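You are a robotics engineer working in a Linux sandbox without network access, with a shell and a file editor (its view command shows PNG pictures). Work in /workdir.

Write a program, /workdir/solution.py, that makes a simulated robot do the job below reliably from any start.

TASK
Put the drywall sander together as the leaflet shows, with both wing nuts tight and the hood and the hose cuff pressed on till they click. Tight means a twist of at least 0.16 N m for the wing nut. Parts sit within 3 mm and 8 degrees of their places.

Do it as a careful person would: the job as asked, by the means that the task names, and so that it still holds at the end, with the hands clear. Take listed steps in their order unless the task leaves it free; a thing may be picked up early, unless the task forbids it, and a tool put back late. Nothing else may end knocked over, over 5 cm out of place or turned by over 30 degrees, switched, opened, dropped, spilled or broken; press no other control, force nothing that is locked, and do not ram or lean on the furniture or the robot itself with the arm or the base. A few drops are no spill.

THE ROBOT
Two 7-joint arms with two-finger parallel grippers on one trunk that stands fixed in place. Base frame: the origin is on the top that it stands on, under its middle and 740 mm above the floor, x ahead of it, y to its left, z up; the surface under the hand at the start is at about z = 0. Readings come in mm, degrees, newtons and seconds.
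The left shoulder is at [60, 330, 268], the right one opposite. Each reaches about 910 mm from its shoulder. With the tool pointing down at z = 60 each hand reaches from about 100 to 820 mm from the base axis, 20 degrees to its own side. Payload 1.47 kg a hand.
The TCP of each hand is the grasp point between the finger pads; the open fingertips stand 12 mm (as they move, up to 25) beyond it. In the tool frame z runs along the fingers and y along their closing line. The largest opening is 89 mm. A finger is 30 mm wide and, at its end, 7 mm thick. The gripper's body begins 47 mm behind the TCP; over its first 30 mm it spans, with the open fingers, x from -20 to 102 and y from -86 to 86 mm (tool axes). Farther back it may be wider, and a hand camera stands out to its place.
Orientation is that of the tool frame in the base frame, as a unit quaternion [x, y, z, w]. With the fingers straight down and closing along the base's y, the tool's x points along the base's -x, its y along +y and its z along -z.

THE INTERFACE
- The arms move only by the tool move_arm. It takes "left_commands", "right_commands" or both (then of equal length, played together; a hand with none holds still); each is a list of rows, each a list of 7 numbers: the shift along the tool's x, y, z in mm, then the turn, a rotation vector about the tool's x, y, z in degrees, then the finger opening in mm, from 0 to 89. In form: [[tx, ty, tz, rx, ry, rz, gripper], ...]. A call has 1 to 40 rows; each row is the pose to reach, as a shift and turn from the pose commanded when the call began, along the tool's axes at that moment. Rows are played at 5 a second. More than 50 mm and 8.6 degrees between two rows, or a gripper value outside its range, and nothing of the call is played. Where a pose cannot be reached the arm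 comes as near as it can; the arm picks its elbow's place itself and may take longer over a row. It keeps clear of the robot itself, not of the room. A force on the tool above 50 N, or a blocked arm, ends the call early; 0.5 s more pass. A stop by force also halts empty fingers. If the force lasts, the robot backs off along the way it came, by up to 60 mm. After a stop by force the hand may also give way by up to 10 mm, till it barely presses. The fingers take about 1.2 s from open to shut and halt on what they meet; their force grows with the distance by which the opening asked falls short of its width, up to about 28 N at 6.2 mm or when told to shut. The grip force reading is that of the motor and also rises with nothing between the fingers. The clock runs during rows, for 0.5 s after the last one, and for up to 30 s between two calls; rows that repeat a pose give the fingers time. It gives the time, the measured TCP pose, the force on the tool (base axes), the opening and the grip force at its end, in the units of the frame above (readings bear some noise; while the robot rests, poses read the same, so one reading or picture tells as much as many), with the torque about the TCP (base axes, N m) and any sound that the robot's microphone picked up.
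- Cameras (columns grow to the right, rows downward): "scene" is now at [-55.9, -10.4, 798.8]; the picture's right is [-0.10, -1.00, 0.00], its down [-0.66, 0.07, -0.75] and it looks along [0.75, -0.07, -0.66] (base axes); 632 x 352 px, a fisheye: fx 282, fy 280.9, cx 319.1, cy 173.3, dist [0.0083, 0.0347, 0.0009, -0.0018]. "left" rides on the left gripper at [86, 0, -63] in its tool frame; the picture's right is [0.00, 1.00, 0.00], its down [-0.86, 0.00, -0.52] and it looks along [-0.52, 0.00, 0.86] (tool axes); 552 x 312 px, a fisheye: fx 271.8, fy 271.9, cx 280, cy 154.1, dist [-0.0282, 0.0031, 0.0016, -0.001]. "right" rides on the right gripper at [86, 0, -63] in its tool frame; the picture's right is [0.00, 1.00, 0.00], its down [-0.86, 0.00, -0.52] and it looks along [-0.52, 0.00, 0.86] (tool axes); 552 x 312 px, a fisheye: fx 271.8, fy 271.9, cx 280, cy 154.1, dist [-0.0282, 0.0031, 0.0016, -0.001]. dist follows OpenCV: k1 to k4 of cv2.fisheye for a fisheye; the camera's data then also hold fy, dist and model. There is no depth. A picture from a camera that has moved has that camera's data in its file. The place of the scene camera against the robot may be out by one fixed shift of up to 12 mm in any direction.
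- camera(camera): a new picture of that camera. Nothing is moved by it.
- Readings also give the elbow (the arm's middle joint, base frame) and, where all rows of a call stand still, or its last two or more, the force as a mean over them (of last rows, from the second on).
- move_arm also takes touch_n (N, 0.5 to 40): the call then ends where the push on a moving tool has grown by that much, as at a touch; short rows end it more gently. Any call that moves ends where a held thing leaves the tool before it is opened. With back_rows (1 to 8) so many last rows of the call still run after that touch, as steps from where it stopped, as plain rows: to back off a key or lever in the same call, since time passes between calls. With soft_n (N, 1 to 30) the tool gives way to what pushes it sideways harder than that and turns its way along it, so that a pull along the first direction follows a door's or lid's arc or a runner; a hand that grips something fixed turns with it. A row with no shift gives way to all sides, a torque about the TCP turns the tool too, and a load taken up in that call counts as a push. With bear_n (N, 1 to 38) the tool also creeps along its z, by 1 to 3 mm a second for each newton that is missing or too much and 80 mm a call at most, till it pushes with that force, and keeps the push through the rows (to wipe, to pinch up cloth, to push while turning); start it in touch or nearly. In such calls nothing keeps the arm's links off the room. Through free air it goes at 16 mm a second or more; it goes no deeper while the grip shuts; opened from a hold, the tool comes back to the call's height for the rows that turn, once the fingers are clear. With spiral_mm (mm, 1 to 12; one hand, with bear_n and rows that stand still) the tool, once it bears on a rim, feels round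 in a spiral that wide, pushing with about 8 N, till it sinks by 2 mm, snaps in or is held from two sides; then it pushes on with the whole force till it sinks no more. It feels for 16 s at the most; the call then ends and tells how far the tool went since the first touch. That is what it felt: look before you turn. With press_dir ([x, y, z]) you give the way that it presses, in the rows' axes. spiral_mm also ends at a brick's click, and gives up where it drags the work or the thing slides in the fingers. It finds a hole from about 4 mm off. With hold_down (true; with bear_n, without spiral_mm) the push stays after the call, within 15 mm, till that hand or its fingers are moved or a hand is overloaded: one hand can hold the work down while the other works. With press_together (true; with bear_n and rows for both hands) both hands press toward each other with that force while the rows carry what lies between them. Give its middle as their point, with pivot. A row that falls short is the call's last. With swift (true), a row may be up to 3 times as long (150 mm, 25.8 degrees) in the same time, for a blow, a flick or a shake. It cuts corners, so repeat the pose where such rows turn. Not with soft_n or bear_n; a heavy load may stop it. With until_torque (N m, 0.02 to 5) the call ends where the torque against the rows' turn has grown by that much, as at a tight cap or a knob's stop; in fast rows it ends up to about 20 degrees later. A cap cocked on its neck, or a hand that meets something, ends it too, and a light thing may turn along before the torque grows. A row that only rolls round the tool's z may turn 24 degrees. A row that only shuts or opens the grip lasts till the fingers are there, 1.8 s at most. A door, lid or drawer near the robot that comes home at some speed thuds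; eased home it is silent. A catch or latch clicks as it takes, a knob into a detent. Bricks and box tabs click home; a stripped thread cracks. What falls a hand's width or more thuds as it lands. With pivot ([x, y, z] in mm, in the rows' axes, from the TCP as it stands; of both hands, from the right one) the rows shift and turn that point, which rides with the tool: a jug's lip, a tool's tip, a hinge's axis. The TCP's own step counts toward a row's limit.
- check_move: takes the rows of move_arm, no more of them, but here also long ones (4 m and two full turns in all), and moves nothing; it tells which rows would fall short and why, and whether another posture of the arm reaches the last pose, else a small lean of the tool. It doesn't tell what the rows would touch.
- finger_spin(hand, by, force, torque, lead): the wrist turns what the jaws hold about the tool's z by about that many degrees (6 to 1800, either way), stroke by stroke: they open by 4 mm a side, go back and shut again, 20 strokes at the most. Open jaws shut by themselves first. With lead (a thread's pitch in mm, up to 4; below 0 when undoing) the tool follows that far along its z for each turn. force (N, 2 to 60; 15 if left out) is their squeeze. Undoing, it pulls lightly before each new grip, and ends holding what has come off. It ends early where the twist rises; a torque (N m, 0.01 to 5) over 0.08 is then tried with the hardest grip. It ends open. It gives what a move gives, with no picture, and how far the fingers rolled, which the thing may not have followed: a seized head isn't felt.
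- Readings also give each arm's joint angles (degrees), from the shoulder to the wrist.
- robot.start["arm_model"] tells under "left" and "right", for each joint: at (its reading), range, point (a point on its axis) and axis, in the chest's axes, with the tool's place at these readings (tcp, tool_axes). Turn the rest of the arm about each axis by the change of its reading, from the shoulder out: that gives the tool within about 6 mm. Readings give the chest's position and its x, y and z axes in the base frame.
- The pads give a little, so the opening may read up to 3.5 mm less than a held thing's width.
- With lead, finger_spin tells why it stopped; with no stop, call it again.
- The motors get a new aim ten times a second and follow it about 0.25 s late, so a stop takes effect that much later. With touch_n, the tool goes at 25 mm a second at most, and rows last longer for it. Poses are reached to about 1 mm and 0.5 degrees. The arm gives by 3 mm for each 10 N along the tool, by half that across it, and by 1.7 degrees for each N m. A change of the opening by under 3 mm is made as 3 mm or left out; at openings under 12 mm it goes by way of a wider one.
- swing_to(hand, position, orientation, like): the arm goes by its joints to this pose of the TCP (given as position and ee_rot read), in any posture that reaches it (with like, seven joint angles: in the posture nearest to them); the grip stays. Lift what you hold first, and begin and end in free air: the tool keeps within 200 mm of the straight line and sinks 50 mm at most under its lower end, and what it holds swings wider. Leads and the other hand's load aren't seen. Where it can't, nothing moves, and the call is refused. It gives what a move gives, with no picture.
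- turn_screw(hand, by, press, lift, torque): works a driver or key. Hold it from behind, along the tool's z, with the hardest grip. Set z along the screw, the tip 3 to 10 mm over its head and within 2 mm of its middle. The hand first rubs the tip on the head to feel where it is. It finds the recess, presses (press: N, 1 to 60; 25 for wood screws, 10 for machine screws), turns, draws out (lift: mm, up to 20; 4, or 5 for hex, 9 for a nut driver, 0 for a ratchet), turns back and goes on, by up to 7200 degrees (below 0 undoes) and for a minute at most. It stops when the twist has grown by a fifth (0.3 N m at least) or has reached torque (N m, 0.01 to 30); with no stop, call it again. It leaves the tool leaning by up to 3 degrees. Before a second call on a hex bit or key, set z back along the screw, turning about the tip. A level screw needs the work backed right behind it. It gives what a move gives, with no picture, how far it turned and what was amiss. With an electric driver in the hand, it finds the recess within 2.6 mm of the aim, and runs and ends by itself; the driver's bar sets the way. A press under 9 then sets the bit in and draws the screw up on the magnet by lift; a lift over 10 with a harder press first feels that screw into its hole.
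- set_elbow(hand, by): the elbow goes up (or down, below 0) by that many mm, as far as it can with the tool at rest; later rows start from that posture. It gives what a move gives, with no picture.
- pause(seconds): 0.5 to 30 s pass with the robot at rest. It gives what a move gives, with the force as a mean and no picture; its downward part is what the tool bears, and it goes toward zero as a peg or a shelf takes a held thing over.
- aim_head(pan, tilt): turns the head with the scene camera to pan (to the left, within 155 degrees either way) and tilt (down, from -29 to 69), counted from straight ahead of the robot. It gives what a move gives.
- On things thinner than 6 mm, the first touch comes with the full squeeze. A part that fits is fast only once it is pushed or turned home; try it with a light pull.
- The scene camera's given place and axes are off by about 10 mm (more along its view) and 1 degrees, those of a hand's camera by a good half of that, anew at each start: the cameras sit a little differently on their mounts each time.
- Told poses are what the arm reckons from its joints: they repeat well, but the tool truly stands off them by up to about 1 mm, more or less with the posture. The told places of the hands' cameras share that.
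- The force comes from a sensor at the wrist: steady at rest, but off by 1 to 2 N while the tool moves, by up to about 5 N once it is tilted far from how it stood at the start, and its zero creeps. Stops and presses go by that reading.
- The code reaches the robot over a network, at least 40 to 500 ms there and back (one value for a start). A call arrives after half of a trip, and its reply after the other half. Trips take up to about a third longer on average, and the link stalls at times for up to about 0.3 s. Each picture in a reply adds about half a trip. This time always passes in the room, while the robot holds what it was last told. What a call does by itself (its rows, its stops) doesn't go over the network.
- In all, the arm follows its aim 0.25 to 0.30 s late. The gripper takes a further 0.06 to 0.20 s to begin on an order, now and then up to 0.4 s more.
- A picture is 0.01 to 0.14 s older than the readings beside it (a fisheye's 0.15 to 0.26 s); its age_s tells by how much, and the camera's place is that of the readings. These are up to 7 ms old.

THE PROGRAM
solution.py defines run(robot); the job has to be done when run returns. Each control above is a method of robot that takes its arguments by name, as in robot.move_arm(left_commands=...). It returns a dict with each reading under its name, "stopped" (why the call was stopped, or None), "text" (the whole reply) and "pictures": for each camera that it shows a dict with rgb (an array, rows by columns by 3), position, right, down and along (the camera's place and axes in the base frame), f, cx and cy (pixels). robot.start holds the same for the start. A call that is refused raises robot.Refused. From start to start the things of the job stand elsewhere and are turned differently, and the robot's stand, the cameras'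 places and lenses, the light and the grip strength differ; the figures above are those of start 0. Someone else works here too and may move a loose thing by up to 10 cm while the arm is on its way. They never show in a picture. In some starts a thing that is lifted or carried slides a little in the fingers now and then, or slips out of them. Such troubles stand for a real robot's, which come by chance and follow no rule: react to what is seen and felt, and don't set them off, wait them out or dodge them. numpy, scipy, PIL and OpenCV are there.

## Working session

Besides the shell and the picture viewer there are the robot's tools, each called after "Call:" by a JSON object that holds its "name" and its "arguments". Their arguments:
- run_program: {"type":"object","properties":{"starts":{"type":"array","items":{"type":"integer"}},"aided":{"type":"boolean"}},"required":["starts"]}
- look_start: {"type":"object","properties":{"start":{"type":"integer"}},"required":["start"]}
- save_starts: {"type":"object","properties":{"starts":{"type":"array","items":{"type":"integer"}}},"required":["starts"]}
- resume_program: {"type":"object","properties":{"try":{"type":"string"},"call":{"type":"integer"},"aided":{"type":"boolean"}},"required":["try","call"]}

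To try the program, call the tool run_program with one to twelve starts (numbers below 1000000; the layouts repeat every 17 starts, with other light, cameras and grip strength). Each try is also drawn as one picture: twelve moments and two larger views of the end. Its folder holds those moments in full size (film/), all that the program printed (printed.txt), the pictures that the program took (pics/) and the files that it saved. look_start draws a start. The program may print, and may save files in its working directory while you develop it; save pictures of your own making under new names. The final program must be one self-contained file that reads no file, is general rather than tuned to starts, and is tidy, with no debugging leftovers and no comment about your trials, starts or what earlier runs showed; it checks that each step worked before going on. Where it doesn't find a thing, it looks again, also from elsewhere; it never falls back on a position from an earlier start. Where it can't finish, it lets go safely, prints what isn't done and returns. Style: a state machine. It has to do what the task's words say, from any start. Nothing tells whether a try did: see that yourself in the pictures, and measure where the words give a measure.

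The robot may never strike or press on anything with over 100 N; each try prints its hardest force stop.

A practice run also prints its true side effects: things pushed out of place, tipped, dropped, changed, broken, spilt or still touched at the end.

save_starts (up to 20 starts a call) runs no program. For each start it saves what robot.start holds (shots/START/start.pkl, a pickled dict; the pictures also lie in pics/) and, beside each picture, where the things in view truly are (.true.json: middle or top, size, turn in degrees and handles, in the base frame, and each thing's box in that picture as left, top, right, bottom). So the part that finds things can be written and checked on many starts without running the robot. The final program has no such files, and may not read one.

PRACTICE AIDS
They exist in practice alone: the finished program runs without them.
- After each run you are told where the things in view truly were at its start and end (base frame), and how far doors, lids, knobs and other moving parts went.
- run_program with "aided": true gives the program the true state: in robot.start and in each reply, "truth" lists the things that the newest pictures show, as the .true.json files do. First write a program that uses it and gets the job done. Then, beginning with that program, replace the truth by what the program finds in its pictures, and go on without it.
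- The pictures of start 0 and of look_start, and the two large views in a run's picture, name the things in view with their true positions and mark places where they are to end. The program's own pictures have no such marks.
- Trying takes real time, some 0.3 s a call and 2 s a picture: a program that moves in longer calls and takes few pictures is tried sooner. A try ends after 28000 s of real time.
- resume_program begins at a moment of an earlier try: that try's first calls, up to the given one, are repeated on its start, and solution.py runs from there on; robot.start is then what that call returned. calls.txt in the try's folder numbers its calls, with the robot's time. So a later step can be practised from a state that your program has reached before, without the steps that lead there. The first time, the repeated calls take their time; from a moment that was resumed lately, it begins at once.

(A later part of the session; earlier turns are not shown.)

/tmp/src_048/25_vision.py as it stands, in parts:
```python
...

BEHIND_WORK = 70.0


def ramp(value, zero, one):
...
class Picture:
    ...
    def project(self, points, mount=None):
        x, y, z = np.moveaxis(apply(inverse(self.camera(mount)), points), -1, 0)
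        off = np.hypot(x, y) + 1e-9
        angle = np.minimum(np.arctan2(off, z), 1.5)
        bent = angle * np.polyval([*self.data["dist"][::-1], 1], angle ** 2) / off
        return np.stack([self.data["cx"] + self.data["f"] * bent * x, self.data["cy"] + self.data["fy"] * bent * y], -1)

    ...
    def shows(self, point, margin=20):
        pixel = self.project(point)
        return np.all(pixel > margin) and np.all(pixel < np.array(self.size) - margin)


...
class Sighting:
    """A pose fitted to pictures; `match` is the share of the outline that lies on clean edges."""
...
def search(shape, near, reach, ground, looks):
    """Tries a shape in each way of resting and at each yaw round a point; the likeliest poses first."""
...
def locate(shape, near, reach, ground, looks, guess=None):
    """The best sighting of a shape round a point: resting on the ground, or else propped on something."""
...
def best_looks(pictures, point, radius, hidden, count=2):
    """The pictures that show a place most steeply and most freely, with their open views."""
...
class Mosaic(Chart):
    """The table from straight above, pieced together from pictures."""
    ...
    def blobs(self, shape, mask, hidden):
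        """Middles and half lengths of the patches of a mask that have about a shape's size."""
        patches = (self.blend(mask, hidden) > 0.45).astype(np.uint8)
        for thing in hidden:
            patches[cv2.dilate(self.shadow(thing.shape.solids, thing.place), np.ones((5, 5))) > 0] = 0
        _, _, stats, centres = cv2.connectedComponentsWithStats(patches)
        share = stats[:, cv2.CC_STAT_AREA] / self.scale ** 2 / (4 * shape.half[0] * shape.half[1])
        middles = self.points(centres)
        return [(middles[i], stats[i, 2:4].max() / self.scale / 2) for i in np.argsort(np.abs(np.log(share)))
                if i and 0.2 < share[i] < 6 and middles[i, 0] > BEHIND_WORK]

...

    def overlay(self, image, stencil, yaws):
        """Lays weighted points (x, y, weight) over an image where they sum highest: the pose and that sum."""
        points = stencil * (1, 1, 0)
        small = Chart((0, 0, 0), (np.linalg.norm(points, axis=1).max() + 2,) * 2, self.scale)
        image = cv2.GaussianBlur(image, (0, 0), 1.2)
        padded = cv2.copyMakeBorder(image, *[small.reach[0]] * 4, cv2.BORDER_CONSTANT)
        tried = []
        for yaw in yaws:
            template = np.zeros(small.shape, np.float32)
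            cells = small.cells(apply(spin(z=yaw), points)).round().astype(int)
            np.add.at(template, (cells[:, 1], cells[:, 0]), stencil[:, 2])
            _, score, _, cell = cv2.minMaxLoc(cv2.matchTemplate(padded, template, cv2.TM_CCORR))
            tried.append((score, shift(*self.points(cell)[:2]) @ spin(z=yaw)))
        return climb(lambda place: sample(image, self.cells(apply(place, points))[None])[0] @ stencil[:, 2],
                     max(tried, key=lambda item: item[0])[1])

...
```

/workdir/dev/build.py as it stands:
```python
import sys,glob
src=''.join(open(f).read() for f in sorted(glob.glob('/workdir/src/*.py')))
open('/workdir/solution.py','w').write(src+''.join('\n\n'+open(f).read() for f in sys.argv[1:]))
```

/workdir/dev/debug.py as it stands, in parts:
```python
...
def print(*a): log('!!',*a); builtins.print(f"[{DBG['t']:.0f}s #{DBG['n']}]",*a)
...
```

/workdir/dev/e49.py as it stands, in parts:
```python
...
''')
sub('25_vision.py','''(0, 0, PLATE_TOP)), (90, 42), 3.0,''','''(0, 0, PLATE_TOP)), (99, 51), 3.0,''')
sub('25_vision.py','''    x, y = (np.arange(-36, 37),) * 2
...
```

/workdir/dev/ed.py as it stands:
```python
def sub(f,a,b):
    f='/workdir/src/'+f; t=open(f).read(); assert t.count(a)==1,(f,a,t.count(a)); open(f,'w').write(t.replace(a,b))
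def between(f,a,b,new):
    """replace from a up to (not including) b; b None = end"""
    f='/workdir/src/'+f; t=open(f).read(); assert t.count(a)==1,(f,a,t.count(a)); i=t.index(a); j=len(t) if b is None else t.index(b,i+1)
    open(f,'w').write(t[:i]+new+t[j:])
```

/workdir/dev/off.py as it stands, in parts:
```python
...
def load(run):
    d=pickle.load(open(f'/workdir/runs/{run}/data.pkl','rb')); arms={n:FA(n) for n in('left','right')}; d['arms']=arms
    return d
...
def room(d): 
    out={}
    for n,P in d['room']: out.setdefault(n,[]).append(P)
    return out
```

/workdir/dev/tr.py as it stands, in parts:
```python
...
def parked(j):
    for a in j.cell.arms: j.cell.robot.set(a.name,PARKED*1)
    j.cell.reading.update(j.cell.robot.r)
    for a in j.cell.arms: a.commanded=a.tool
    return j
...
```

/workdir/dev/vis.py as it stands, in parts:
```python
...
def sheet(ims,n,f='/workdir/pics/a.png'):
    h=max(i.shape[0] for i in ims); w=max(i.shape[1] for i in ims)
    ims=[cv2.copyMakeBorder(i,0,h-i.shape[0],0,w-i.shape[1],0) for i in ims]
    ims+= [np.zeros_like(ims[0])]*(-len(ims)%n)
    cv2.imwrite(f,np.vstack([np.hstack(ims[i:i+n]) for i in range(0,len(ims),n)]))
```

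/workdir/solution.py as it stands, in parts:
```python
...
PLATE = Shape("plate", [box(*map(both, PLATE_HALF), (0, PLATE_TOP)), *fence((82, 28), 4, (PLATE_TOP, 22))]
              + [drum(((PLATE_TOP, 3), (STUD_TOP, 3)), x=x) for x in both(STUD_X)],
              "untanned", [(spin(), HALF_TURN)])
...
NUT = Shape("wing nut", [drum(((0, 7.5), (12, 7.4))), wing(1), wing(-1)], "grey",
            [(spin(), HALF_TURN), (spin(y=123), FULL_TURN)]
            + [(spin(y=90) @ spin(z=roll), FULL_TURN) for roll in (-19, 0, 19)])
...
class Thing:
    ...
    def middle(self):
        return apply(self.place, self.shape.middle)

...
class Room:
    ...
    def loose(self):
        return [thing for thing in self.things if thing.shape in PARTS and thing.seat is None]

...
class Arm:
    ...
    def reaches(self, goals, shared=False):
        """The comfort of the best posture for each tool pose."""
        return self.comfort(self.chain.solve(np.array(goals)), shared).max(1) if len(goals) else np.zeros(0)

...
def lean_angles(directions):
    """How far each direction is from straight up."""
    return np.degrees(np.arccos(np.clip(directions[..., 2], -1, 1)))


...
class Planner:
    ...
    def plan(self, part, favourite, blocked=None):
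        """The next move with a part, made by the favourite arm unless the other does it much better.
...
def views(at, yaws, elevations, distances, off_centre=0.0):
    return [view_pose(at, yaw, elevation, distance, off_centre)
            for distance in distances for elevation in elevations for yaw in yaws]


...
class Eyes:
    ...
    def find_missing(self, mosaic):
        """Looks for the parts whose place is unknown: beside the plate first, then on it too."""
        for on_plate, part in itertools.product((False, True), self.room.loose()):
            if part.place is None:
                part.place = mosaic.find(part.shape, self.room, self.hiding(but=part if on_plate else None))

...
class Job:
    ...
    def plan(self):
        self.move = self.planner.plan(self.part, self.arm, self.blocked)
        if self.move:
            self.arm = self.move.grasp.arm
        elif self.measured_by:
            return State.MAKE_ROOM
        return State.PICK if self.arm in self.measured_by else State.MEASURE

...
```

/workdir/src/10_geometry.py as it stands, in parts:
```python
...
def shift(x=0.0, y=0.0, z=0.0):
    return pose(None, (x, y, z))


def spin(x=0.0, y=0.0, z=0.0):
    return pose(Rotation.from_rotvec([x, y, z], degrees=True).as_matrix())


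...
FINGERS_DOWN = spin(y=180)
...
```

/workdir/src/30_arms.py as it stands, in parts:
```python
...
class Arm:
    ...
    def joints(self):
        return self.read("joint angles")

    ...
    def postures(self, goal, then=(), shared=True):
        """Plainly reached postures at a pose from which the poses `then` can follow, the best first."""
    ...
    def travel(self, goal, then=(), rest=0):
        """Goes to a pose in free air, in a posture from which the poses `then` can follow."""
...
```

```bash
cd /workdir; cat dev/t33.py; cat dev/off.py | head -60; cat dev/pp.py; ls runs | tail -30
```

```text
from t27 import *
for run,ns in (('048_start33',(481,560,590,756)),('048_start16',(339,429,491,624)),('048_start50',(440,500))):
  d=load(run)
  for n in ns:
    p=min(d['plans'],key=lambda p:abs(p['n']-n)); j=parked(job(p['room'])); P=j.planner
    nut=min([t for t in j.room.loose() if t.shape is NUT and t.place is not None],key=lambda t:t.middle[2])
    for fav in j.cell.arms[::-1]:
      P.spurned=[]
      for k in range(3):
        t=time.process_time(); m=P.plan(nut,fav)
        if not m: print(run,n,nut.middle,'none',bool(P.nudging(nut))); break
        g=m.grasp; T=nut.place@g.tool; print(run,n,g.arm.name,'w%.0f/%.0f lean %.0f'%(g.width,g.opening,lean_angles(-T[:3,2])),T[:3,3],g.slope,P.least_room,'%.0fs'%(time.process_time()-t),end=' '); P.spurned.append((g.arm,T))
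        try: j.hands[g.arm].approach(nut,g); print('ok',g.arm.joints,end=' '); g.arm.park(); print()
        except Setback as e: print(e)
        parked(j)
        for a in j.cell.arms: a.commanded=a.tool
      break
import sys,pickle,numpy as np,time,cv2
sys.path[:0]=['/workdir','/workdir/dev']
import solution as S, vis
np.set_printoptions(precision=1,suppress=True,linewidth=200)
class FA:
    def __init__(s,name): s.name=name; s.mount=np.eye(4); s.calibrated=False
def load(run):
    d=pickle.load(open(f'/workdir/runs/{run}/data.pkl','rb')); arms={n:FA(n) for n in('left','right')}; d['arms']=arms
    return d
def pic(d,i,cal=None):
    p=d['pics'][i]; a=d['arms'][p['arm']]; a.tool=p['tool']; a.width=p['width']
    if cal: a.mount=d['mounts'][a.name]; a.calibrated=True
    if np.asarray(p["rgb"]).ndim<3: p=dict(p,rgb=cv2.imdecode(p["rgb"],1))
    return S.Picture(p,a)
def room(d): 
    out={}
    for n,P in d['room']: out.setdefault(n,[]).append(P)
    return out
from pl import *
# pp.py run n n n : pictures nearest after those call numbers, with model overlay
run=sys.argv[1]; d=load(run); ims=[]
for n in map(int,sys.argv[2:]):
    i=min(range(len(d['pics'])),key=lambda i:abs(d['pics'][i]['n']-n)); p=d['pics'][i]
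    P=pic(d,i); P.arm.mount=p['mount']; im=cv2.resize(P.rgb[...,::-1].astype(np.uint8),None,fx=1.5,fy=1.5,interpolation=cv2.INTER_CUBIC)
    for name,place,seat in p['room']:
        if place is None or SH[name] not in S.PARTS+(S.PLATE,): continue
        if not P.shows(S.apply(place,SH[name].middle),-60): continue
        pts,_=S.contour(SH[name].solids,place,P,3)
        for u in P.project(S.apply(place,pts)): cv2.circle(im,(int((u[0]+.5)*1.5),int((u[1]+.5)*1.5)),1,(0,255,0),-1)
    cv2.putText(im,f"#{p['n']} {p['state']}",(3,14),0,.5,(0,255,255),1); ims.append(im)
vis.sheet(ims,2)
046_start3
046_start30
046_start7
047_start13
047_start15
047_start18
047_start19
047_start20
047_start24
047_start25
047_start27
047_start30
047_start32
047_start7
047_start8
048_start16
048_start17
048_start26
048_start29
048_start31
048_start33
048_start41
048_start42
048_start47
048_start49
048_start50
048_start8
049_start0
049_start12
049_start9
```

```bash
cd /workdir; cat dev/pl.py; grep -n -i "slip\|SEEK\|surveyed\|!!" runs/048_start47/log.txt | cut -c1-200 | head -40; ls runs/048_start47; cat runs/048_start47/printed.txt | tail -30 | cut -c1-250
```

```text
import os; os.chdir('/tmp')
from off import *
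import mock
SH={s.name:s for s in vars(S).values() if isinstance(s,S.Shape)}
def job(roomlist,start=0):
    j=S.Job(mock.Mock(S,start)); r=j.room; r.things=[t for t in r.things if t.shape in(S.COLUMN,S.OVERHEAD,S.ARM_BASE,S.GUARD)]
    for n,P,*seat in roomlist:
        if SH[n] in (S.COLUMN,S.OVERHEAD,S.ARM_BASE,S.GUARD): continue
        t=S.Thing(SH[n],P); t.seat=seat[0] if seat else None; r.things.append(t)
        if t.shape is S.PLATE: r.plate=t
    return j
def simulate(j):
    out=[]
    for j.step in range(8):
        j.choose(); part=j.part
        for k in range(4):
            t=time.process_time(); p=j.planner.plan(part,j.arm); t=time.process_time()-t
            if not p: out.append(f'{part.shape.name.split()[-1]}:FAIL({t:.0f}s)'); part.seat=j.room.seats(part.shape)[0]; break
            g=p.grasp; T=part.place@g.tool; j.arm=g.arm
            if p.seats: part.seat=p.seats[0]; out.append(f'{part.shape.name.split()[-1]}:{g.arm.name[0]}'+(f'({t:.0f}s)' if t>2 else '')); break
            out.append(f'[{g.arm.name[0]} w{g.width:.0f}/{g.opening:.0f} l{S.lean_angles(-T[:3,2]):.0f} t{S.lean_angles(p.places[0][:3,2]):.0f} {t:.0f}s]'); part.place=S.settled(part.shape,p.places[0])
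        j.room.move_plate(j.room.plate.place)
    return ' '.join(out)
if __name__=='__main__':
    for run in sys.argv[1:]:
        d=load(run); print(run,simulate(job(d['plans'][0]['room'] if 'plans' in d else d['room'])),flush=True)
3:[88s c14 #72] surveyed; missing [] boards 2
21:[163s c25 #115] !! pick: the clamp bar has been moved
24:[175s c27 #129] SEEK [310.6 -60.   11.2] ['clamp bar [ 255.9 -132.8   10.9] yaw 93.8 tilt 0 err [ 0.9  0.2 -0.1] true yaw -86.0 tilt 0']
59:[263s c33 #184] !! measure: the right arm did not arrive: it fell short
111:[393s c69 #255] !! pick: no clear way for the left arm
123:[434s c77 #281] !!    STOP stopped (left hand): the held thing left the tool; the commanded pose is now the measured one
124:[434s c77 #281] !! restage: the left arm was stopped: stopped (left hand): the held thing left the tool; the commanded pose is now the measured one
126:[446s c77 #290] SEEK [ 113.  -121.8  158.8] ['wing nut ?']
144:[514s c93 #367] surveyed; missing [] boards 2
158:[540s c102 #376] SEEK [655.4 772.   10.5] ['wing nut [808.5 785.1  10.5] yaw 42.3 tilt 0 err [751.5 872.1   3.5] true yaw -121.0 tilt 90']
161:[547s c103 #382] SEEK [808.5 785.1  10.5] ['wing nut ?']
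162:[547s c103 #382] !! measure: the wing nut is not where it was seen
203:[688s c142 #455] !! pick: no clear way for the left arm
219:[713s c154 #469] !! pick: no clear way for the left arm
222:[775s c168 #524] surveyed; missing [] boards 2
237:[796s c174 #530] SEEK [665.5 734.8   7. ] ['wing nut ?']
238:[796s c174 #530] !! measure: the wing nut is not where it was seen
239:[796s c174 #530] !! not done: wing nut, wing nut, dust grid, hood, suction ring, hose cuff
240:[803s c174 #533] !! cpu 174 swings 45 slid-plate bar:1 bar:1
calls.txt
data.pkl
film
film.png
log.txt
pics
printed.txt
solution.py
[163s #115] pick: the clamp bar has been moved
[263s #184] measure: the right arm did not arrive: it fell short
[393s #255] pick: no clear way for the left arm
[434s #281]    STOP stopped (left hand): the held thing left the tool; the commanded pose is now the measured one
[434s #281] restage: the left arm was stopped: stopped (left hand): the held thing left the tool; the commanded pose is now the measured one
[547s #382] measure: the wing nut is not where it was seen
[688s #455] pick: no clear way for the left arm
[713s #469] pick: no clear way for the left arm
[796s #530] measure: the wing nut is not where it was seen
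[796s #530] not done: wing nut, wing nut, dust grid, hood, suction ring, hose cuff
[803s #533] cpu 174 swings 45 slid-plate bar:1 bar:1
```

```bash
cd /workdir; export OMP_NUM_THREADS=1; python3 dev/build.py; cat > dev/t35.py <<'E'
from t27 import *
d=load('048_start47')
idx=[i for i,p in enumerate(d['pics']) if 282<p['n']<368]
print([(d['pics'][i]['n'],d['pics'][i]['arm'],d['pics'][i]['state']) for i in idx])
ims=[]
for i in idx:
    P=pic(d,i,True); pt=np.array([57,-87,7.])
    print(d['pics'][i]['n'],P.shows(pt),P.project(pt))
    if P.shows(pt):
        im=P.rgb[...,::-1].astype(np.uint8).copy(); cv2.circle(im,tuple(P.project(pt).astype(int)),20,(0,255,0),1); ims.append(im)
vis.sheet(ims,2)
E
cd dev; python3 t35.py
```

```text
[(287, 'left', 'RECOVER wing nut'), (290, 'left', 'RECOVER wing nut'), (315, 'right', 'SURVEY wing nut'), (318, 'right', 'SURVEY wing nut'), (321, 'right', 'SURVEY wing nut'), (324, 'right', 'SURVEY wing nut'), (330, 'right', 'SURVEY wing nut'), (351, 'left', 'SURVEY wing nut'), (354, 'left', 'SURVEY wing nut'), (357, 'left', 'SURVEY wing nut'), (360, 'left', 'SURVEY wing nut'), (367, 'left', 'SURVEY wing nut')]
287 True [292.4 129.9]
290 True [252.3  68.3]
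315 True [219.2 219.5]
318 False [154.7 299.3]
321 True [153.6 245.4]
324 False [163.3 321.9]
330 False [207.7 353.1]
351 True [345.7  87.7]
354 True [458.2 259. ]
357 True [474.1 198.2]
360 False [453.6 312.5]
367 False [373.7 377.4]
```

View /workdir/pics/a.png

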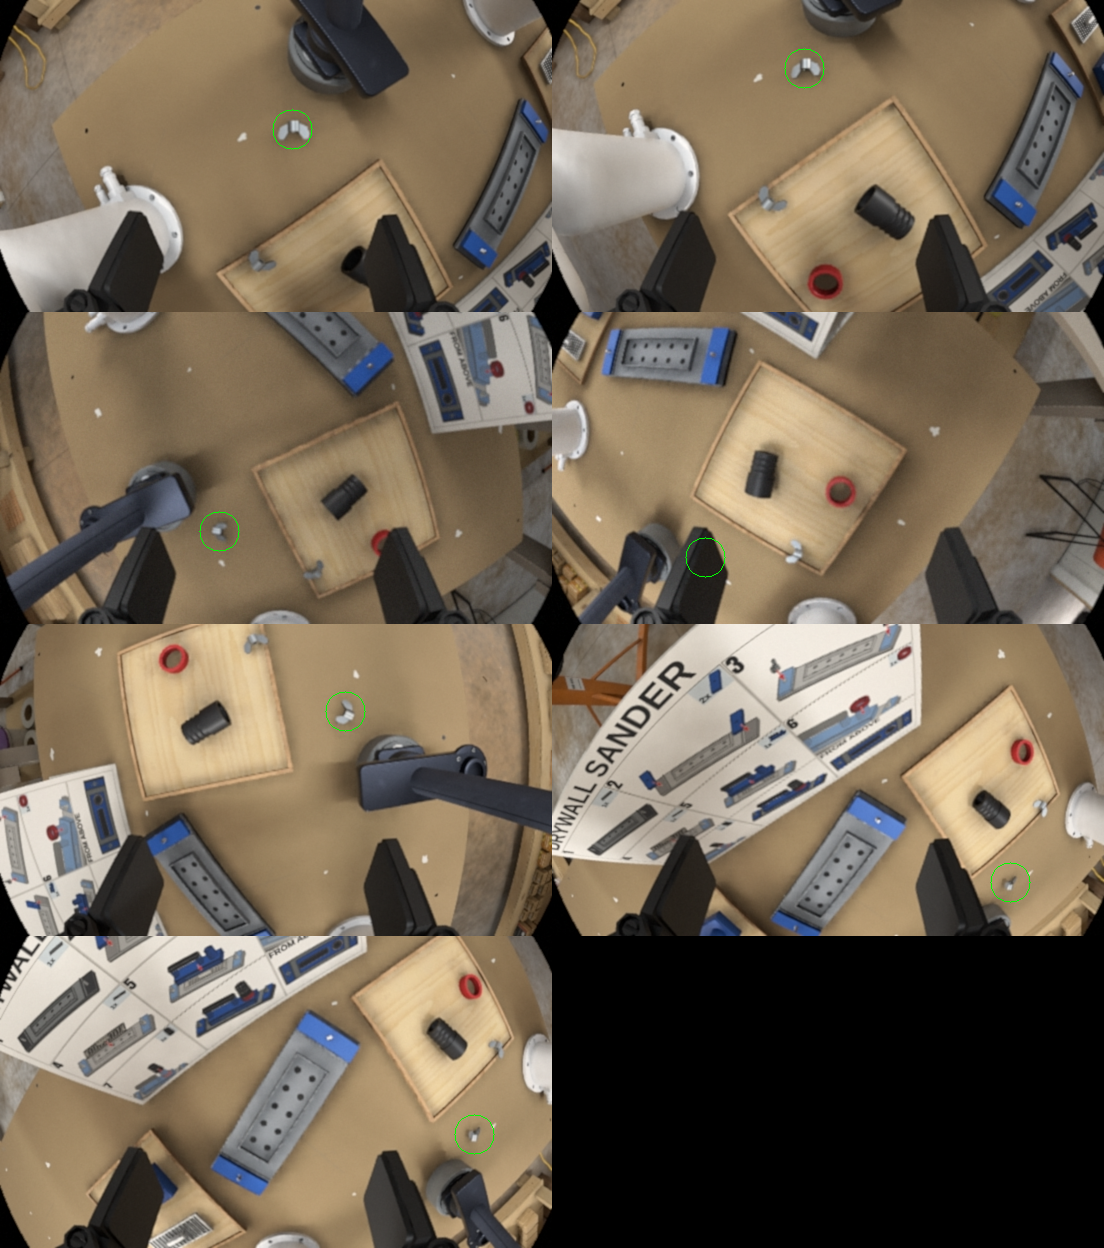

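```bash
cd /workdir/dev; export OMP_NUM_THREADS=1; cat > e54.py <<'E'
from ed import *
sub('25_vision.py','''BEHIND_WORK = 70.0

''','''WORK_AREA, TABLE_AREA = (70.0, 760.0), (-130.0, 880.0)


def within(area, point):
    """Whether a point lies in an area, given as its least x and its radius round the robot."""
    return point[0] > area[0] and np.hypot(*point[:2]) < area[1]

''')
between('25_vision.py','''        return [(middles[i], stats[i, 2:4].max()''','''    def overlay(''','''        found = [i for i in np.argsort(np.abs(np.log(share))) if i and 0.2 < share[i] < 6]
        inner = [i for i in found if within(WORK_AREA, middles[i])]
        outer = [i for i in found if within(TABLE_AREA, middles[i]) and i not in inner]
        return [(middles[i], stats[i, 2:4].max() / self.scale / 2) for i in inner[:5] + outer[:3]]

    def find(self, shape, room, hidden):
        """The likeliest pose of a shape among what is not yet accounted for; out of the way it has to match better."""
        best = Sighting(None, 0.28)
        for mask in {NUT: ("steel", "grey"), PLATE: ("steel",)}.get(shape, (shape.mask,)):
            for near, size in self.blobs(shape, mask, hidden):
                looks = best_looks(self.pictures, near, shape.radius, hidden)
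                ground = 0 if shape is PLATE else room.ground(near)
                sighting = locate(shape, near, 15 + np.clip(size - shape.half.min(), 0, 90), ground, looks)
                sighting.match -= 0.25 * (not within(WORK_AREA, near))
                best = max(best, sighting, key=lambda s: s.match)
                if best.match > 0.7:
                    return best.place
        return best.place

''')
E
python3 e54.py; python3 build.py; cat > t35.py <<'E'
from t27 import *
import solution
_l=solution.locate
def loc(shape,near,*a,**k):
    r=_l(shape,near,*a,**k); print('    ',shape.name,near[:2],'%.2f'%r.match); return r
solution.locate=loc
d=load('048_start47')
for lo,hi in((282,291),(300,368)):
    idx=[i for i,p in enumerate(d['pics']) if lo<p['n']<hi]
    j=parked(job(d['pics'][idx[0]]['room']))
    M=Mosaic([pic(d,i,True) for i in idx]); t=time.process_time()
    j.eyes.find_missing(M); print([(p.shape.name,p.middle) for p in j.room.loose() if p.place is not None],time.process_time()-t)
nut=min([t for t in j.room.loose() if t.shape is NUT and t.place is not None],key=lambda t:t.middle[0])
for fav in j.cell.arms:
    t=time.process_time(); m=j.planner.plan(nut,fav)
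    if m: g=m.grasp; T=nut.place@g.tool; print(g.arm.name,'w%.0f/%.0f lean %.0f'%(g.width,g.opening,lean_angles(-T[:3,2])),T[:3,3],g.slope,time.process_time()-t)
    else: print('none')
    try:
        j.eyes.close_pictures
        print(fav.name,[np.round(x,2) for x in fav.reaches(views(nut.middle,range(0,360,20),(88,),(175,),13))])
    except Exception as e: print(e)
E
python3 t35.py
```

```text
     wing nut [ 57.5 -85.7] 0.92
     wing nut [64.7 52.9] 0.26
     wing nut [ 57.6 -85.6] 0.92
     wing nut [65.4 52.6] 0.26
[('hood', array([315.9, 484.3,  45.9])), ('hose cuff', array([250.2, -99.9,  25.8])), ('suction ring', array([ 293.3, -205.9,   10.1])), ('dust grid', array([209.1, 478.7,  16.6])), ('wing nut', array([ 56.7, -86. ,   7.5])), ('wing nut', array([ 171.1, -204.6,   13.5]))] 3.6686564689999996
     wing nut [ 58.4 -84. ] 0.90
     wing nut [694.6 398.8] 0.15
     wing nut [  29.4 -811.4] 0.21
     wing nut [ 433.2 -564.4] 0.22
     wing nut [ 319.5 -576.9] 0.03
     wing nut [ 493.1 -486.7] 0.03
     wing nut [ 688.8 -121.4] 0.31
     wing nut [ 598.  -113.3] 0.45
     wing nut [ 670.6 -391.4] 0.24
     wing nut [ 58.3 -84.9] 0.90
     wing nut [-102.5 -787.3] 0.09
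[('hood', array([315.9, 484.3,  45.9])), ('hose cuff', array([250.2, -99.9,  25.8])), ('suction ring', array([ 293.3, -205.9,   10.1])), ('dust grid', array([209.1, 478.7,  16.6])), ('wing nut', array([ 56.8, -86.2,   7.5])), ('wing nut', array([ 171.1, -204.6,   13.5]))] 9.546242657
left w32/48 lean 18 [ 59.6 -84.1  28.3] [ 0.  0. 39.] 3.9165779490000006
left [np.float64(0.98), np.float64(0.73), np.float64(0.55), np.float64(0.64), np.float64(0.5), np.float64(0.54), np.float64(0.0), np.float64(0.0), np.float64(0.0), np.float64(0.0), np.float64(0.0), np.float64(0.0), np.float64(0.0), np.float64(0.0), np.float64(0.0), np.float64(0.0), np.float64(0.86), np.float64(0.99)]
left w32/48 lean 18 [ 59.6 -84.1  28.3] [ 0.  0. 39.] 3.9259709590000007
right [np.float64(0.46), np.float64(0.74), np.float64(0.78), np.float64(0.42), np.float64(0.0), np.float64(0.0), np.float64(0.0), np.float64(0.0), np.float64(0.21), np.float64(0.48), np.float64(0.22), np.float64(0.37), np.float64(0.26), np.float64(0.15), np.float64(0.15), np.float64(0.25), np.float64(0.37), np.float64(0.28)]
```

```bash
cd /workdir/dev; export OMP_NUM_THREADS=1; cat > t36.py <<'E'
from t27 import *
import re
# replay every "no clear way" of the given runs
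def cases(pat):
    for f in sorted(glob.glob(f'/workdir/runs/{pat}/log.txt')):
        for l in open(f):
            m=re.search(r'#(\d+)\]\s+blocked: no clear way for the (\w+) arm \[(.*?)\] \[(.*?)\] \[(.*?)\] (-?\d+)',l)
            if m:
                v=lambda s:np.array(s.split(),float)
                yield f.split('/')[-2],int(m[1]),m[2],v(m[3]),shift(*v(m[4]))@spin(*v(m[5]))@spin(z=float(m[6]))@FINGERS_DOWN
if __name__=='__main__':
  D={}; seen=set(); ok=n=0
  for pat in sys.argv[1:]:
    for run,k,name,q,goal in cases(pat):
        if (run,k) in seen: continue
        seen.add((run,k))
        if run not in D: D={run:load(run)}
        p=min(D[run]['pics'],key=lambda p:abs(p['n']-k)); j=parked(job(p['room'])); A=j.cell.arms[name=='right']
        j.cell.robot.set(name,q); j.cell.reading.update(j.cell.robot.r); A.commanded=A.tool; t=time.process_time(); n+=1
        if goal[2,3]<100: A.opening=30.
        try: A.travel(goal); r='ok '+str(A.joints.round()); ok+=1
        except Setback as e: r=str(e)+str(A.joints.round())
        print(run,k,name[0],q.round(),goal[:3,3],r,'%.1fs'%(time.process_time()-t),'best',A.postures(goal)[0][:1].round(),flush=True)
  print(ok,n)
E
python3 t36.py '048_*' 2>&1 | cut -c1-250
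```

```text
048_start16 449 l [ 14.  26.  63. 131.  12.  12. 114.] [ 139.8 -261.8   74. ] ok [ 34.  36.  46. 123.   9.   4. 122.] 0.0s best [[ 32.  37.  47. 124.   0.   4. 130.]]
048_start16 510 l [  9.  39.  63. 121.  -4.  33. -81.] [ 139.7 -261.5   72.9] ok [ 19.  51.  60. 127.   4.  -6. -68.] 0.1s best [[ 19.  51.  60. 127.   5.  -6. -68.]]
048_start16 556 r [ 78. -62. -52. 152. -27.  97. -72.] [ 138.8 -262.4   74.4] ok [ 78. -28. -29. 170. -17.  73.   4.] 0.0s best [[ 59. -25.  -7. 170.  -9.  71.  -4.]]
048_start16 922 r [ 15. -24.  26. 153.   6.  49.  94.] [197.2 161.8 227.5] ok [ 77.  21.   5.  88. -15.  88. 144.] 0.1s best [[ 82.  21.  -2.  88. -13.  87. 142.]]
048_start26 177 r [   2.   -2.   17.  140.   12.   54. -125.] [ 354.9 -144.4  113.2] ok [-24. -22.  57. 150.  25.  46. 153.] 0.2s best [[-25. -22.  59. 150.  27.  46. 152.]]
048_start26 511 l [-151.   63.   85.  158.  -22.   17.  -71.] [355.5 492.3 219.5] no clear way for the left arm[-151.   63.   85.  158.  -22.   17.  -71.] 3.5s best [[-38. -35.  -1. 154.  23.  52. -74.]]
048_start26 514 l [-145.   48.  114.  136.  -23.   67.  -76.] [401.8 474.6 225.9] no clear way for the left arm[-145.   48.  114.  136.  -23.   67.  -76.] 1.3s best [[-24. -23.  -0. 141.   3.  57. -28.]]
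048_start26 520 l [-106.   44.  137.  154.   -4.   58.  -81.] [264.   74.8 208.2] no clear way for the left arm[-106.   44.  137.  154.   -4.   58.  -81.] 1.5s best [[ 51. -35.  -0. 154.   2.  52. -13.]]
048_start26 524 l [ -78.   36.  134.  142.  -21.   75. -140.] [387.9 467.9 133.9] no clear way for the left arm[ -78.   36.  134.  142.  -21.   75. -140.] 1.6s best [[-23. -14.  -0. 148.   0.  46.  54.]]
048_start26 525 l [ -78.   36.  134.  142.  -21.   75. -140.] [429.5 447.6 219.7] no clear way for the left arm[ -78.   36.  134.  142.  -21.   75. -140.] 0.5s best [[-11.  -2.   2. 120. -14.  79. 143.]]
048_start26 528 l [-115.   46.   99.  115.  -27.   87. -115.] [390.3 471.  226.1] no clear way for the left arm[-115.   46.   99.  115.  -27.   87. -115.] 0.9s best [[-26. -22.  -0. 140.   6.  62. -81.]]
048_start26 594 r [ -2.  -1.   4. 138.   6.  49.  11.] [ 437.2 -279.5  115.3] ok [-57. -15.  65. 144.  19.  45. 148.] 0.1s best [[-59. -15.  66. 144.  20.  45. 148.]]
048_start29 252 r [ 15.   0.  45. 123.  -0.  56. 158.] [301.4  96.7 203.9] ok [ 98.  32. -46.  86.  11.  93. 149.] 0.3s best [[ 97.  31. -43.  86.  10.  93. 150.]]
048_start29 636 l [ 47. -39.  43. 166.  21.  31.  30.] [161.8 -28.9 150.6] no clear way for the left arm[ 47. -39.  43. 166.  21.  31.  30.] 0.2s best [[113. -15. -36. 143. -17.  51. 109.]]
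048_start31 88 r [  27.    0.    5.  136.   10.   58. -113.] [319.  -92.5 122.1] ok [-15. -21.  58. 147.  23.  49. 147.] 0.2s best [[-17. -22.  59. 147.  25.  50. 145.]]
048_start31 312 l [-77. -10.  -3. 115.  -1.  76. -81.] [ 124.9 -187.4  100.4] no clear way for the left arm[-77. -10.  -3. 115.  -1.  76. -81.] 0.2s best [[ 51.  20.  39. 120. -41.  44.  96.]]
048_start33 262 r [ -82.  -10.    2.  115.    0.   75. -104.] [127.4 -94.8 100.4] no clear way for the right arm[ -82.  -10.    2.  115.    0.   75. -104.] 0.1s best [[ 67. -24.  17. 161.  -5.  54. 142.]]
048_start33 576 l [-14.  42.  82. 140.   2.   6. -65.] [ 139.7 -262.    73.8] ok [ 19.  51.  59. 127.   3.  -6. -66.] 0.1s best [[ 19.  51.  60. 127.   5.  -6. -68.]]
048_start33 618 r [ 45. -25.   9. 158.  -2.  82.  -0.] [ 139.1 -262.3   74. ] ok [ 46. -25.   7. 170.  -3.  70.  -8.] 0.0s best [[ 59. -25.  -7. 170.  -8.  71.  -3.]]
048_start33 663 l [ 33.  32.  43.  95. -23.  63. 144.] [ 139.6 -262.    74.3] ok [ 27.  41.  51. 122. -17.   6. 141.] 0.0s best [[ 31.  38.  48. 123.   1.   5. 127.]]
048_start33 734 l [  4.  65.  63. 133. -28. -11. -53.] [ 140.8 -259.3   70.6] ok [ 11.  67.  60. 128. -27. -13. -54.] 0.0s best [[  9.  69.  68. 130.   6. -13. -85.]]
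048_start33 825 l [  24.   48.   46.   98.   31.   49. -112.] [ 157.9 -289.2   72.7] ok [  31.   53.   45.   97.   31.   42. -112.] 0.1s best [[  65.   42.    0.   94.   67.   62. -129.]]
048_start33 865 l [  27.   51.   47.   98.   30.   45. -111.] [ 157.9 -289.2   72.7] ok [  30.   54.   46.   98.   30.   42. -111.] 0.0s best [[  65.   42.    0.   94.   67.   62. -129.]]
048_start33 886 r [-38. -73.  -8. 150.   1. 105. -93.] [167.6 -23.7 304.3] ok [ 33. -56.  27. 149.  30.  65. -23.] 0.1s best [[ 71. -49.   0. 150.  -1.  57.   4.]]
048_start33 924 l [-48. -72.  -4. 150.   5. 106. -94.] [170.2 -22.8 304.3] ok [ 41. -43.  26. 144.  23.  56. -13.] 0.1s best [[ 74. -38.   0. 145.  -3.  53.   7.]]
048_start33 976 l [   9.   54.   61.   98.   13.   52. -101.] [ 157.8 -289.6   72.7] ok [  22.   62.   57.   99.   12.   38. -101.] 0.1s best [[  65.   43.    0.   94.   67.   62. -129.]]
048_start41 472 r [-25. -59. -32. 165. -21.  87.  24.] [  53.8 -474.3  231.7] ok [-41. -99. -51. 155. -25. 107. -72.] 2.5s best [[-111.  -51.  -10.  157.   13.   97. -138.]]
048_start41 712 l [-111.   80.  143.  171.  -32.   85.  -66.] [200.1 211.5  89. ] no clear way for the left arm[-111.   80.  143.  171.  -32.   85.  -66.] 1.7s best [[ 93. -46. -46. 169. -42.  72.  -5.]]
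048_start41 720 l [-100.   80.  135.  168.  -39.   89.  -92.] [200.  226.6  89.1] no clear way for the left arm[-100.   80.  135.  168.  -39.   89.  -92.] 1.4s best [[ 89. -50. -44. 171. -42.  74.  -7.]]
048_start41 815 l [ 31. -98. -20. 166. -29.  98.  25.] [257.8 218.3 219.4] ok [ 56. -72.  -8. 170. -27.  72.  66.] 0.4s best [[ 77. -76. -21. 168. -42.  84.  81.]]
048_start42 272 l [-96.  76. 126. 160. -32.  72. -53.] [237.2 110.7 208.2] no clear way for the left arm[-96.  76. 126. 160. -32.  72. -53.] 1.7s best [[ 50. -46.  -0. 160.   1.  57.  -6.]]
048_start42 289 l [ -2.   0.  77. 144.  -0.  36.   5.] [160.5 -50.2  84. ] ok [ 35.  -0.  40. 144.   0.  36.   5.] 0.0s best [[ 75.  -0.  -0. 144.   0.  36.   5.]]
048_start42 523 r [  75.  -22.   -0.  168.    0.   33. -152.] [162.7 -23.6  69.9] no clear way for the right arm[  75.  -22.   -0.  168.    0.   33. -152.] 0.5s best [[  -5.   44.   53.  124.    9.   76. -137.]]
048_start47 225 l [  31.   41.   55.   88.  -35.   70. -141.] [ 230.8 -229.9  154.6] ok [  31.   39.   55.   91.  -33.   68. -131.] 0.0s best [[  40.   33.   41.   92.  -23.   65. -137.]]
048_start47 255 l [ 61.  20.  22. 113. -10.  48.  67.] [ 166.  -187.8   75.4] no clear way for the left arm[ 61.  20.  22. 113. -10.  48.  67.] 1.4s best [[  33.   34.   50.  112.  -34.   50. -152.]]
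048_start47 346 l [-41. -73.  -6. 150.   3. 105. -92.] [172.1 -19.4 304.3] ok [ 31. -47.  32. 144.  31.  60. -21.] 0.1s best [[ 73. -39.   0. 145.  -2.  53.   6.]]
048_start47 383 l [-40.  51.  14.  64.   3.  41. -30.] [ 114.8 -189.   100.4] no clear way for the left arm[-40.  51.  14.  64.   3.  41. -30.] 0.3s best [[ 52.  22.  39. 118. -41.  48. 103.]]
048_start47 451 l [-69.  84. 113. 131. -44. 100. -80.] [305.9 160.8 208.2] no clear way for the left arm[-69.  84. 113. 131. -44. 100. -80.] 0.9s best [[ 30. -38.  -1. 154.   9.  59. -67.]]
048_start47 455 l [-84.  69. 128. 152. -49.  79.  13.] [151.1 100.3  84. ] ok [-57.  56. 116. 167. -57.  63.   6.] 0.0s best [[ 32. -39.  45. 170.  38.  47. -63.]]
048_start47 465 l [ -54.   80.  111.  122.  -45.  109. -103.] [299.4 162.8 208.2] no clear way for the left arm[ -54.   80.  111.  122.  -45.  109. -103.] 0.8s best [[ 29. -35.  -1. 152.  10.  64. -98.]]
048_start47 469 l [ -56.   86.  124.  139.  -53.  113. -124.] [151.9  99.8  84. ] no clear way for the left arm[ -56.   86.  124.  139.  -53.  113. -124.] 1.6s best [[ 31. -39.  45. 169.  38.  47. 117.]]
048_start49 136 r [ 56. -27. -13. 148. -12.  60.  93.] [236.7 172.3 203.9] ok [ 72.  29.   7.  82. -19.  90. 144.] 0.0s best [[ 79.  29.  -1.  82. -16.  89. 142.]]
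048_start49 364 l [ 41.  28.  40. 108. -22.  52. -89.] [ 141.4 -204.1   71.1] ok [ 71.  24.  11. 114.  -7.  39. 102.] 0.3s best [[ 81.  23.  -0. 114.  -1.  39.  98.]]
048_start50 234 l [-84.  11. 133. 147. -12.  41.  16.] [217.3 162.8 203.9] no clear way for the left arm[-84.  11. 133. 147. -12.  41.  16.] 1.3s best [[ -1. -78.  22. 172.  46.  83. -83.]]
048_start50 456 l [ 69.  26.  12. 117.  45.  18.  91.] [ 137.5 -262.1   74.2] ok [ 71.  27.  11. 117.  47.  19.  99.] 0.0s best [[ 39.  34.  41. 120.   0.  12. 133.]]
048_start50 489 r [ 88. -41. -44. 172. -29.  76.  22.] [ 140.7 -261.1   74.1] the right arm has no posture for that pose[ 88. -41. -44. 172. -29.  76.  22.] 0.0s best []
048_start50 527 l [-43.   0. 105. 113.   7.  64. -60.] [ 138.6 -260.9   73.6] ok [ 25.  43.  55. 125.   8.  -0. -64.] 0.4s best [[ 25.  44.  55. 125.   4.  -0. -61.]]
048_start50 624 l [ -6.  24.  81. 142.  14.  11. -64.] [ 139.6 -258.3   71.9] ok [ 14.  59.  64. 129.   6. -10. -77.] 0.1s best [[ 14.  59.  64. 129.   6. -10. -76.]]
048_start50 718 l [ 34.  32.  43.  83. -22.  74. -68.] [ 159.  -287.4   72.7] ok [ 21.  63.  58.  99.   9.  38. -99.] 0.5s best [[  65.   42.    0.   94.   67.   62. -129.]]
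048_start50 754 l [  21.   39.   48.  114.   35.   42. -105.] [ 159.2 -287.8   72.7] ok [  30.   54.   46.   98.   30.   42. -112.] 0.1s best [[  65.   42.    0.   94.   67.   62. -129.]]
048_start50 844 l [  2. -43.  12. 152.  10.  72. -16.] [ 159.2 -288.3   72.7] ok [  40.   47.   33.   96.   45.   48. -120.] 0.1s best [[  65.   42.    0.   94.   67.   62. -129.]]
048_start50 918 l [ 22.  23.  47.  95. -18.  70. -75.] [ 159.4 -288.3   72.7] ok [ 20.  64.  60.  99.   6.  38. -97.] 0.1s best [[  65.   42.    0.   94.   67.   62. -129.]]
048_start8 412 r [ 134.  -15.  -62.  146.  -19.   43. -149.] [254.  158.9 203.9] no clear way for the right arm[ 134.  -15.  -62.  146.  -19.   43. -149.] 1.4s best [[  32.   47.   57.   71.  -26.  103. -150.]]
32 53
```

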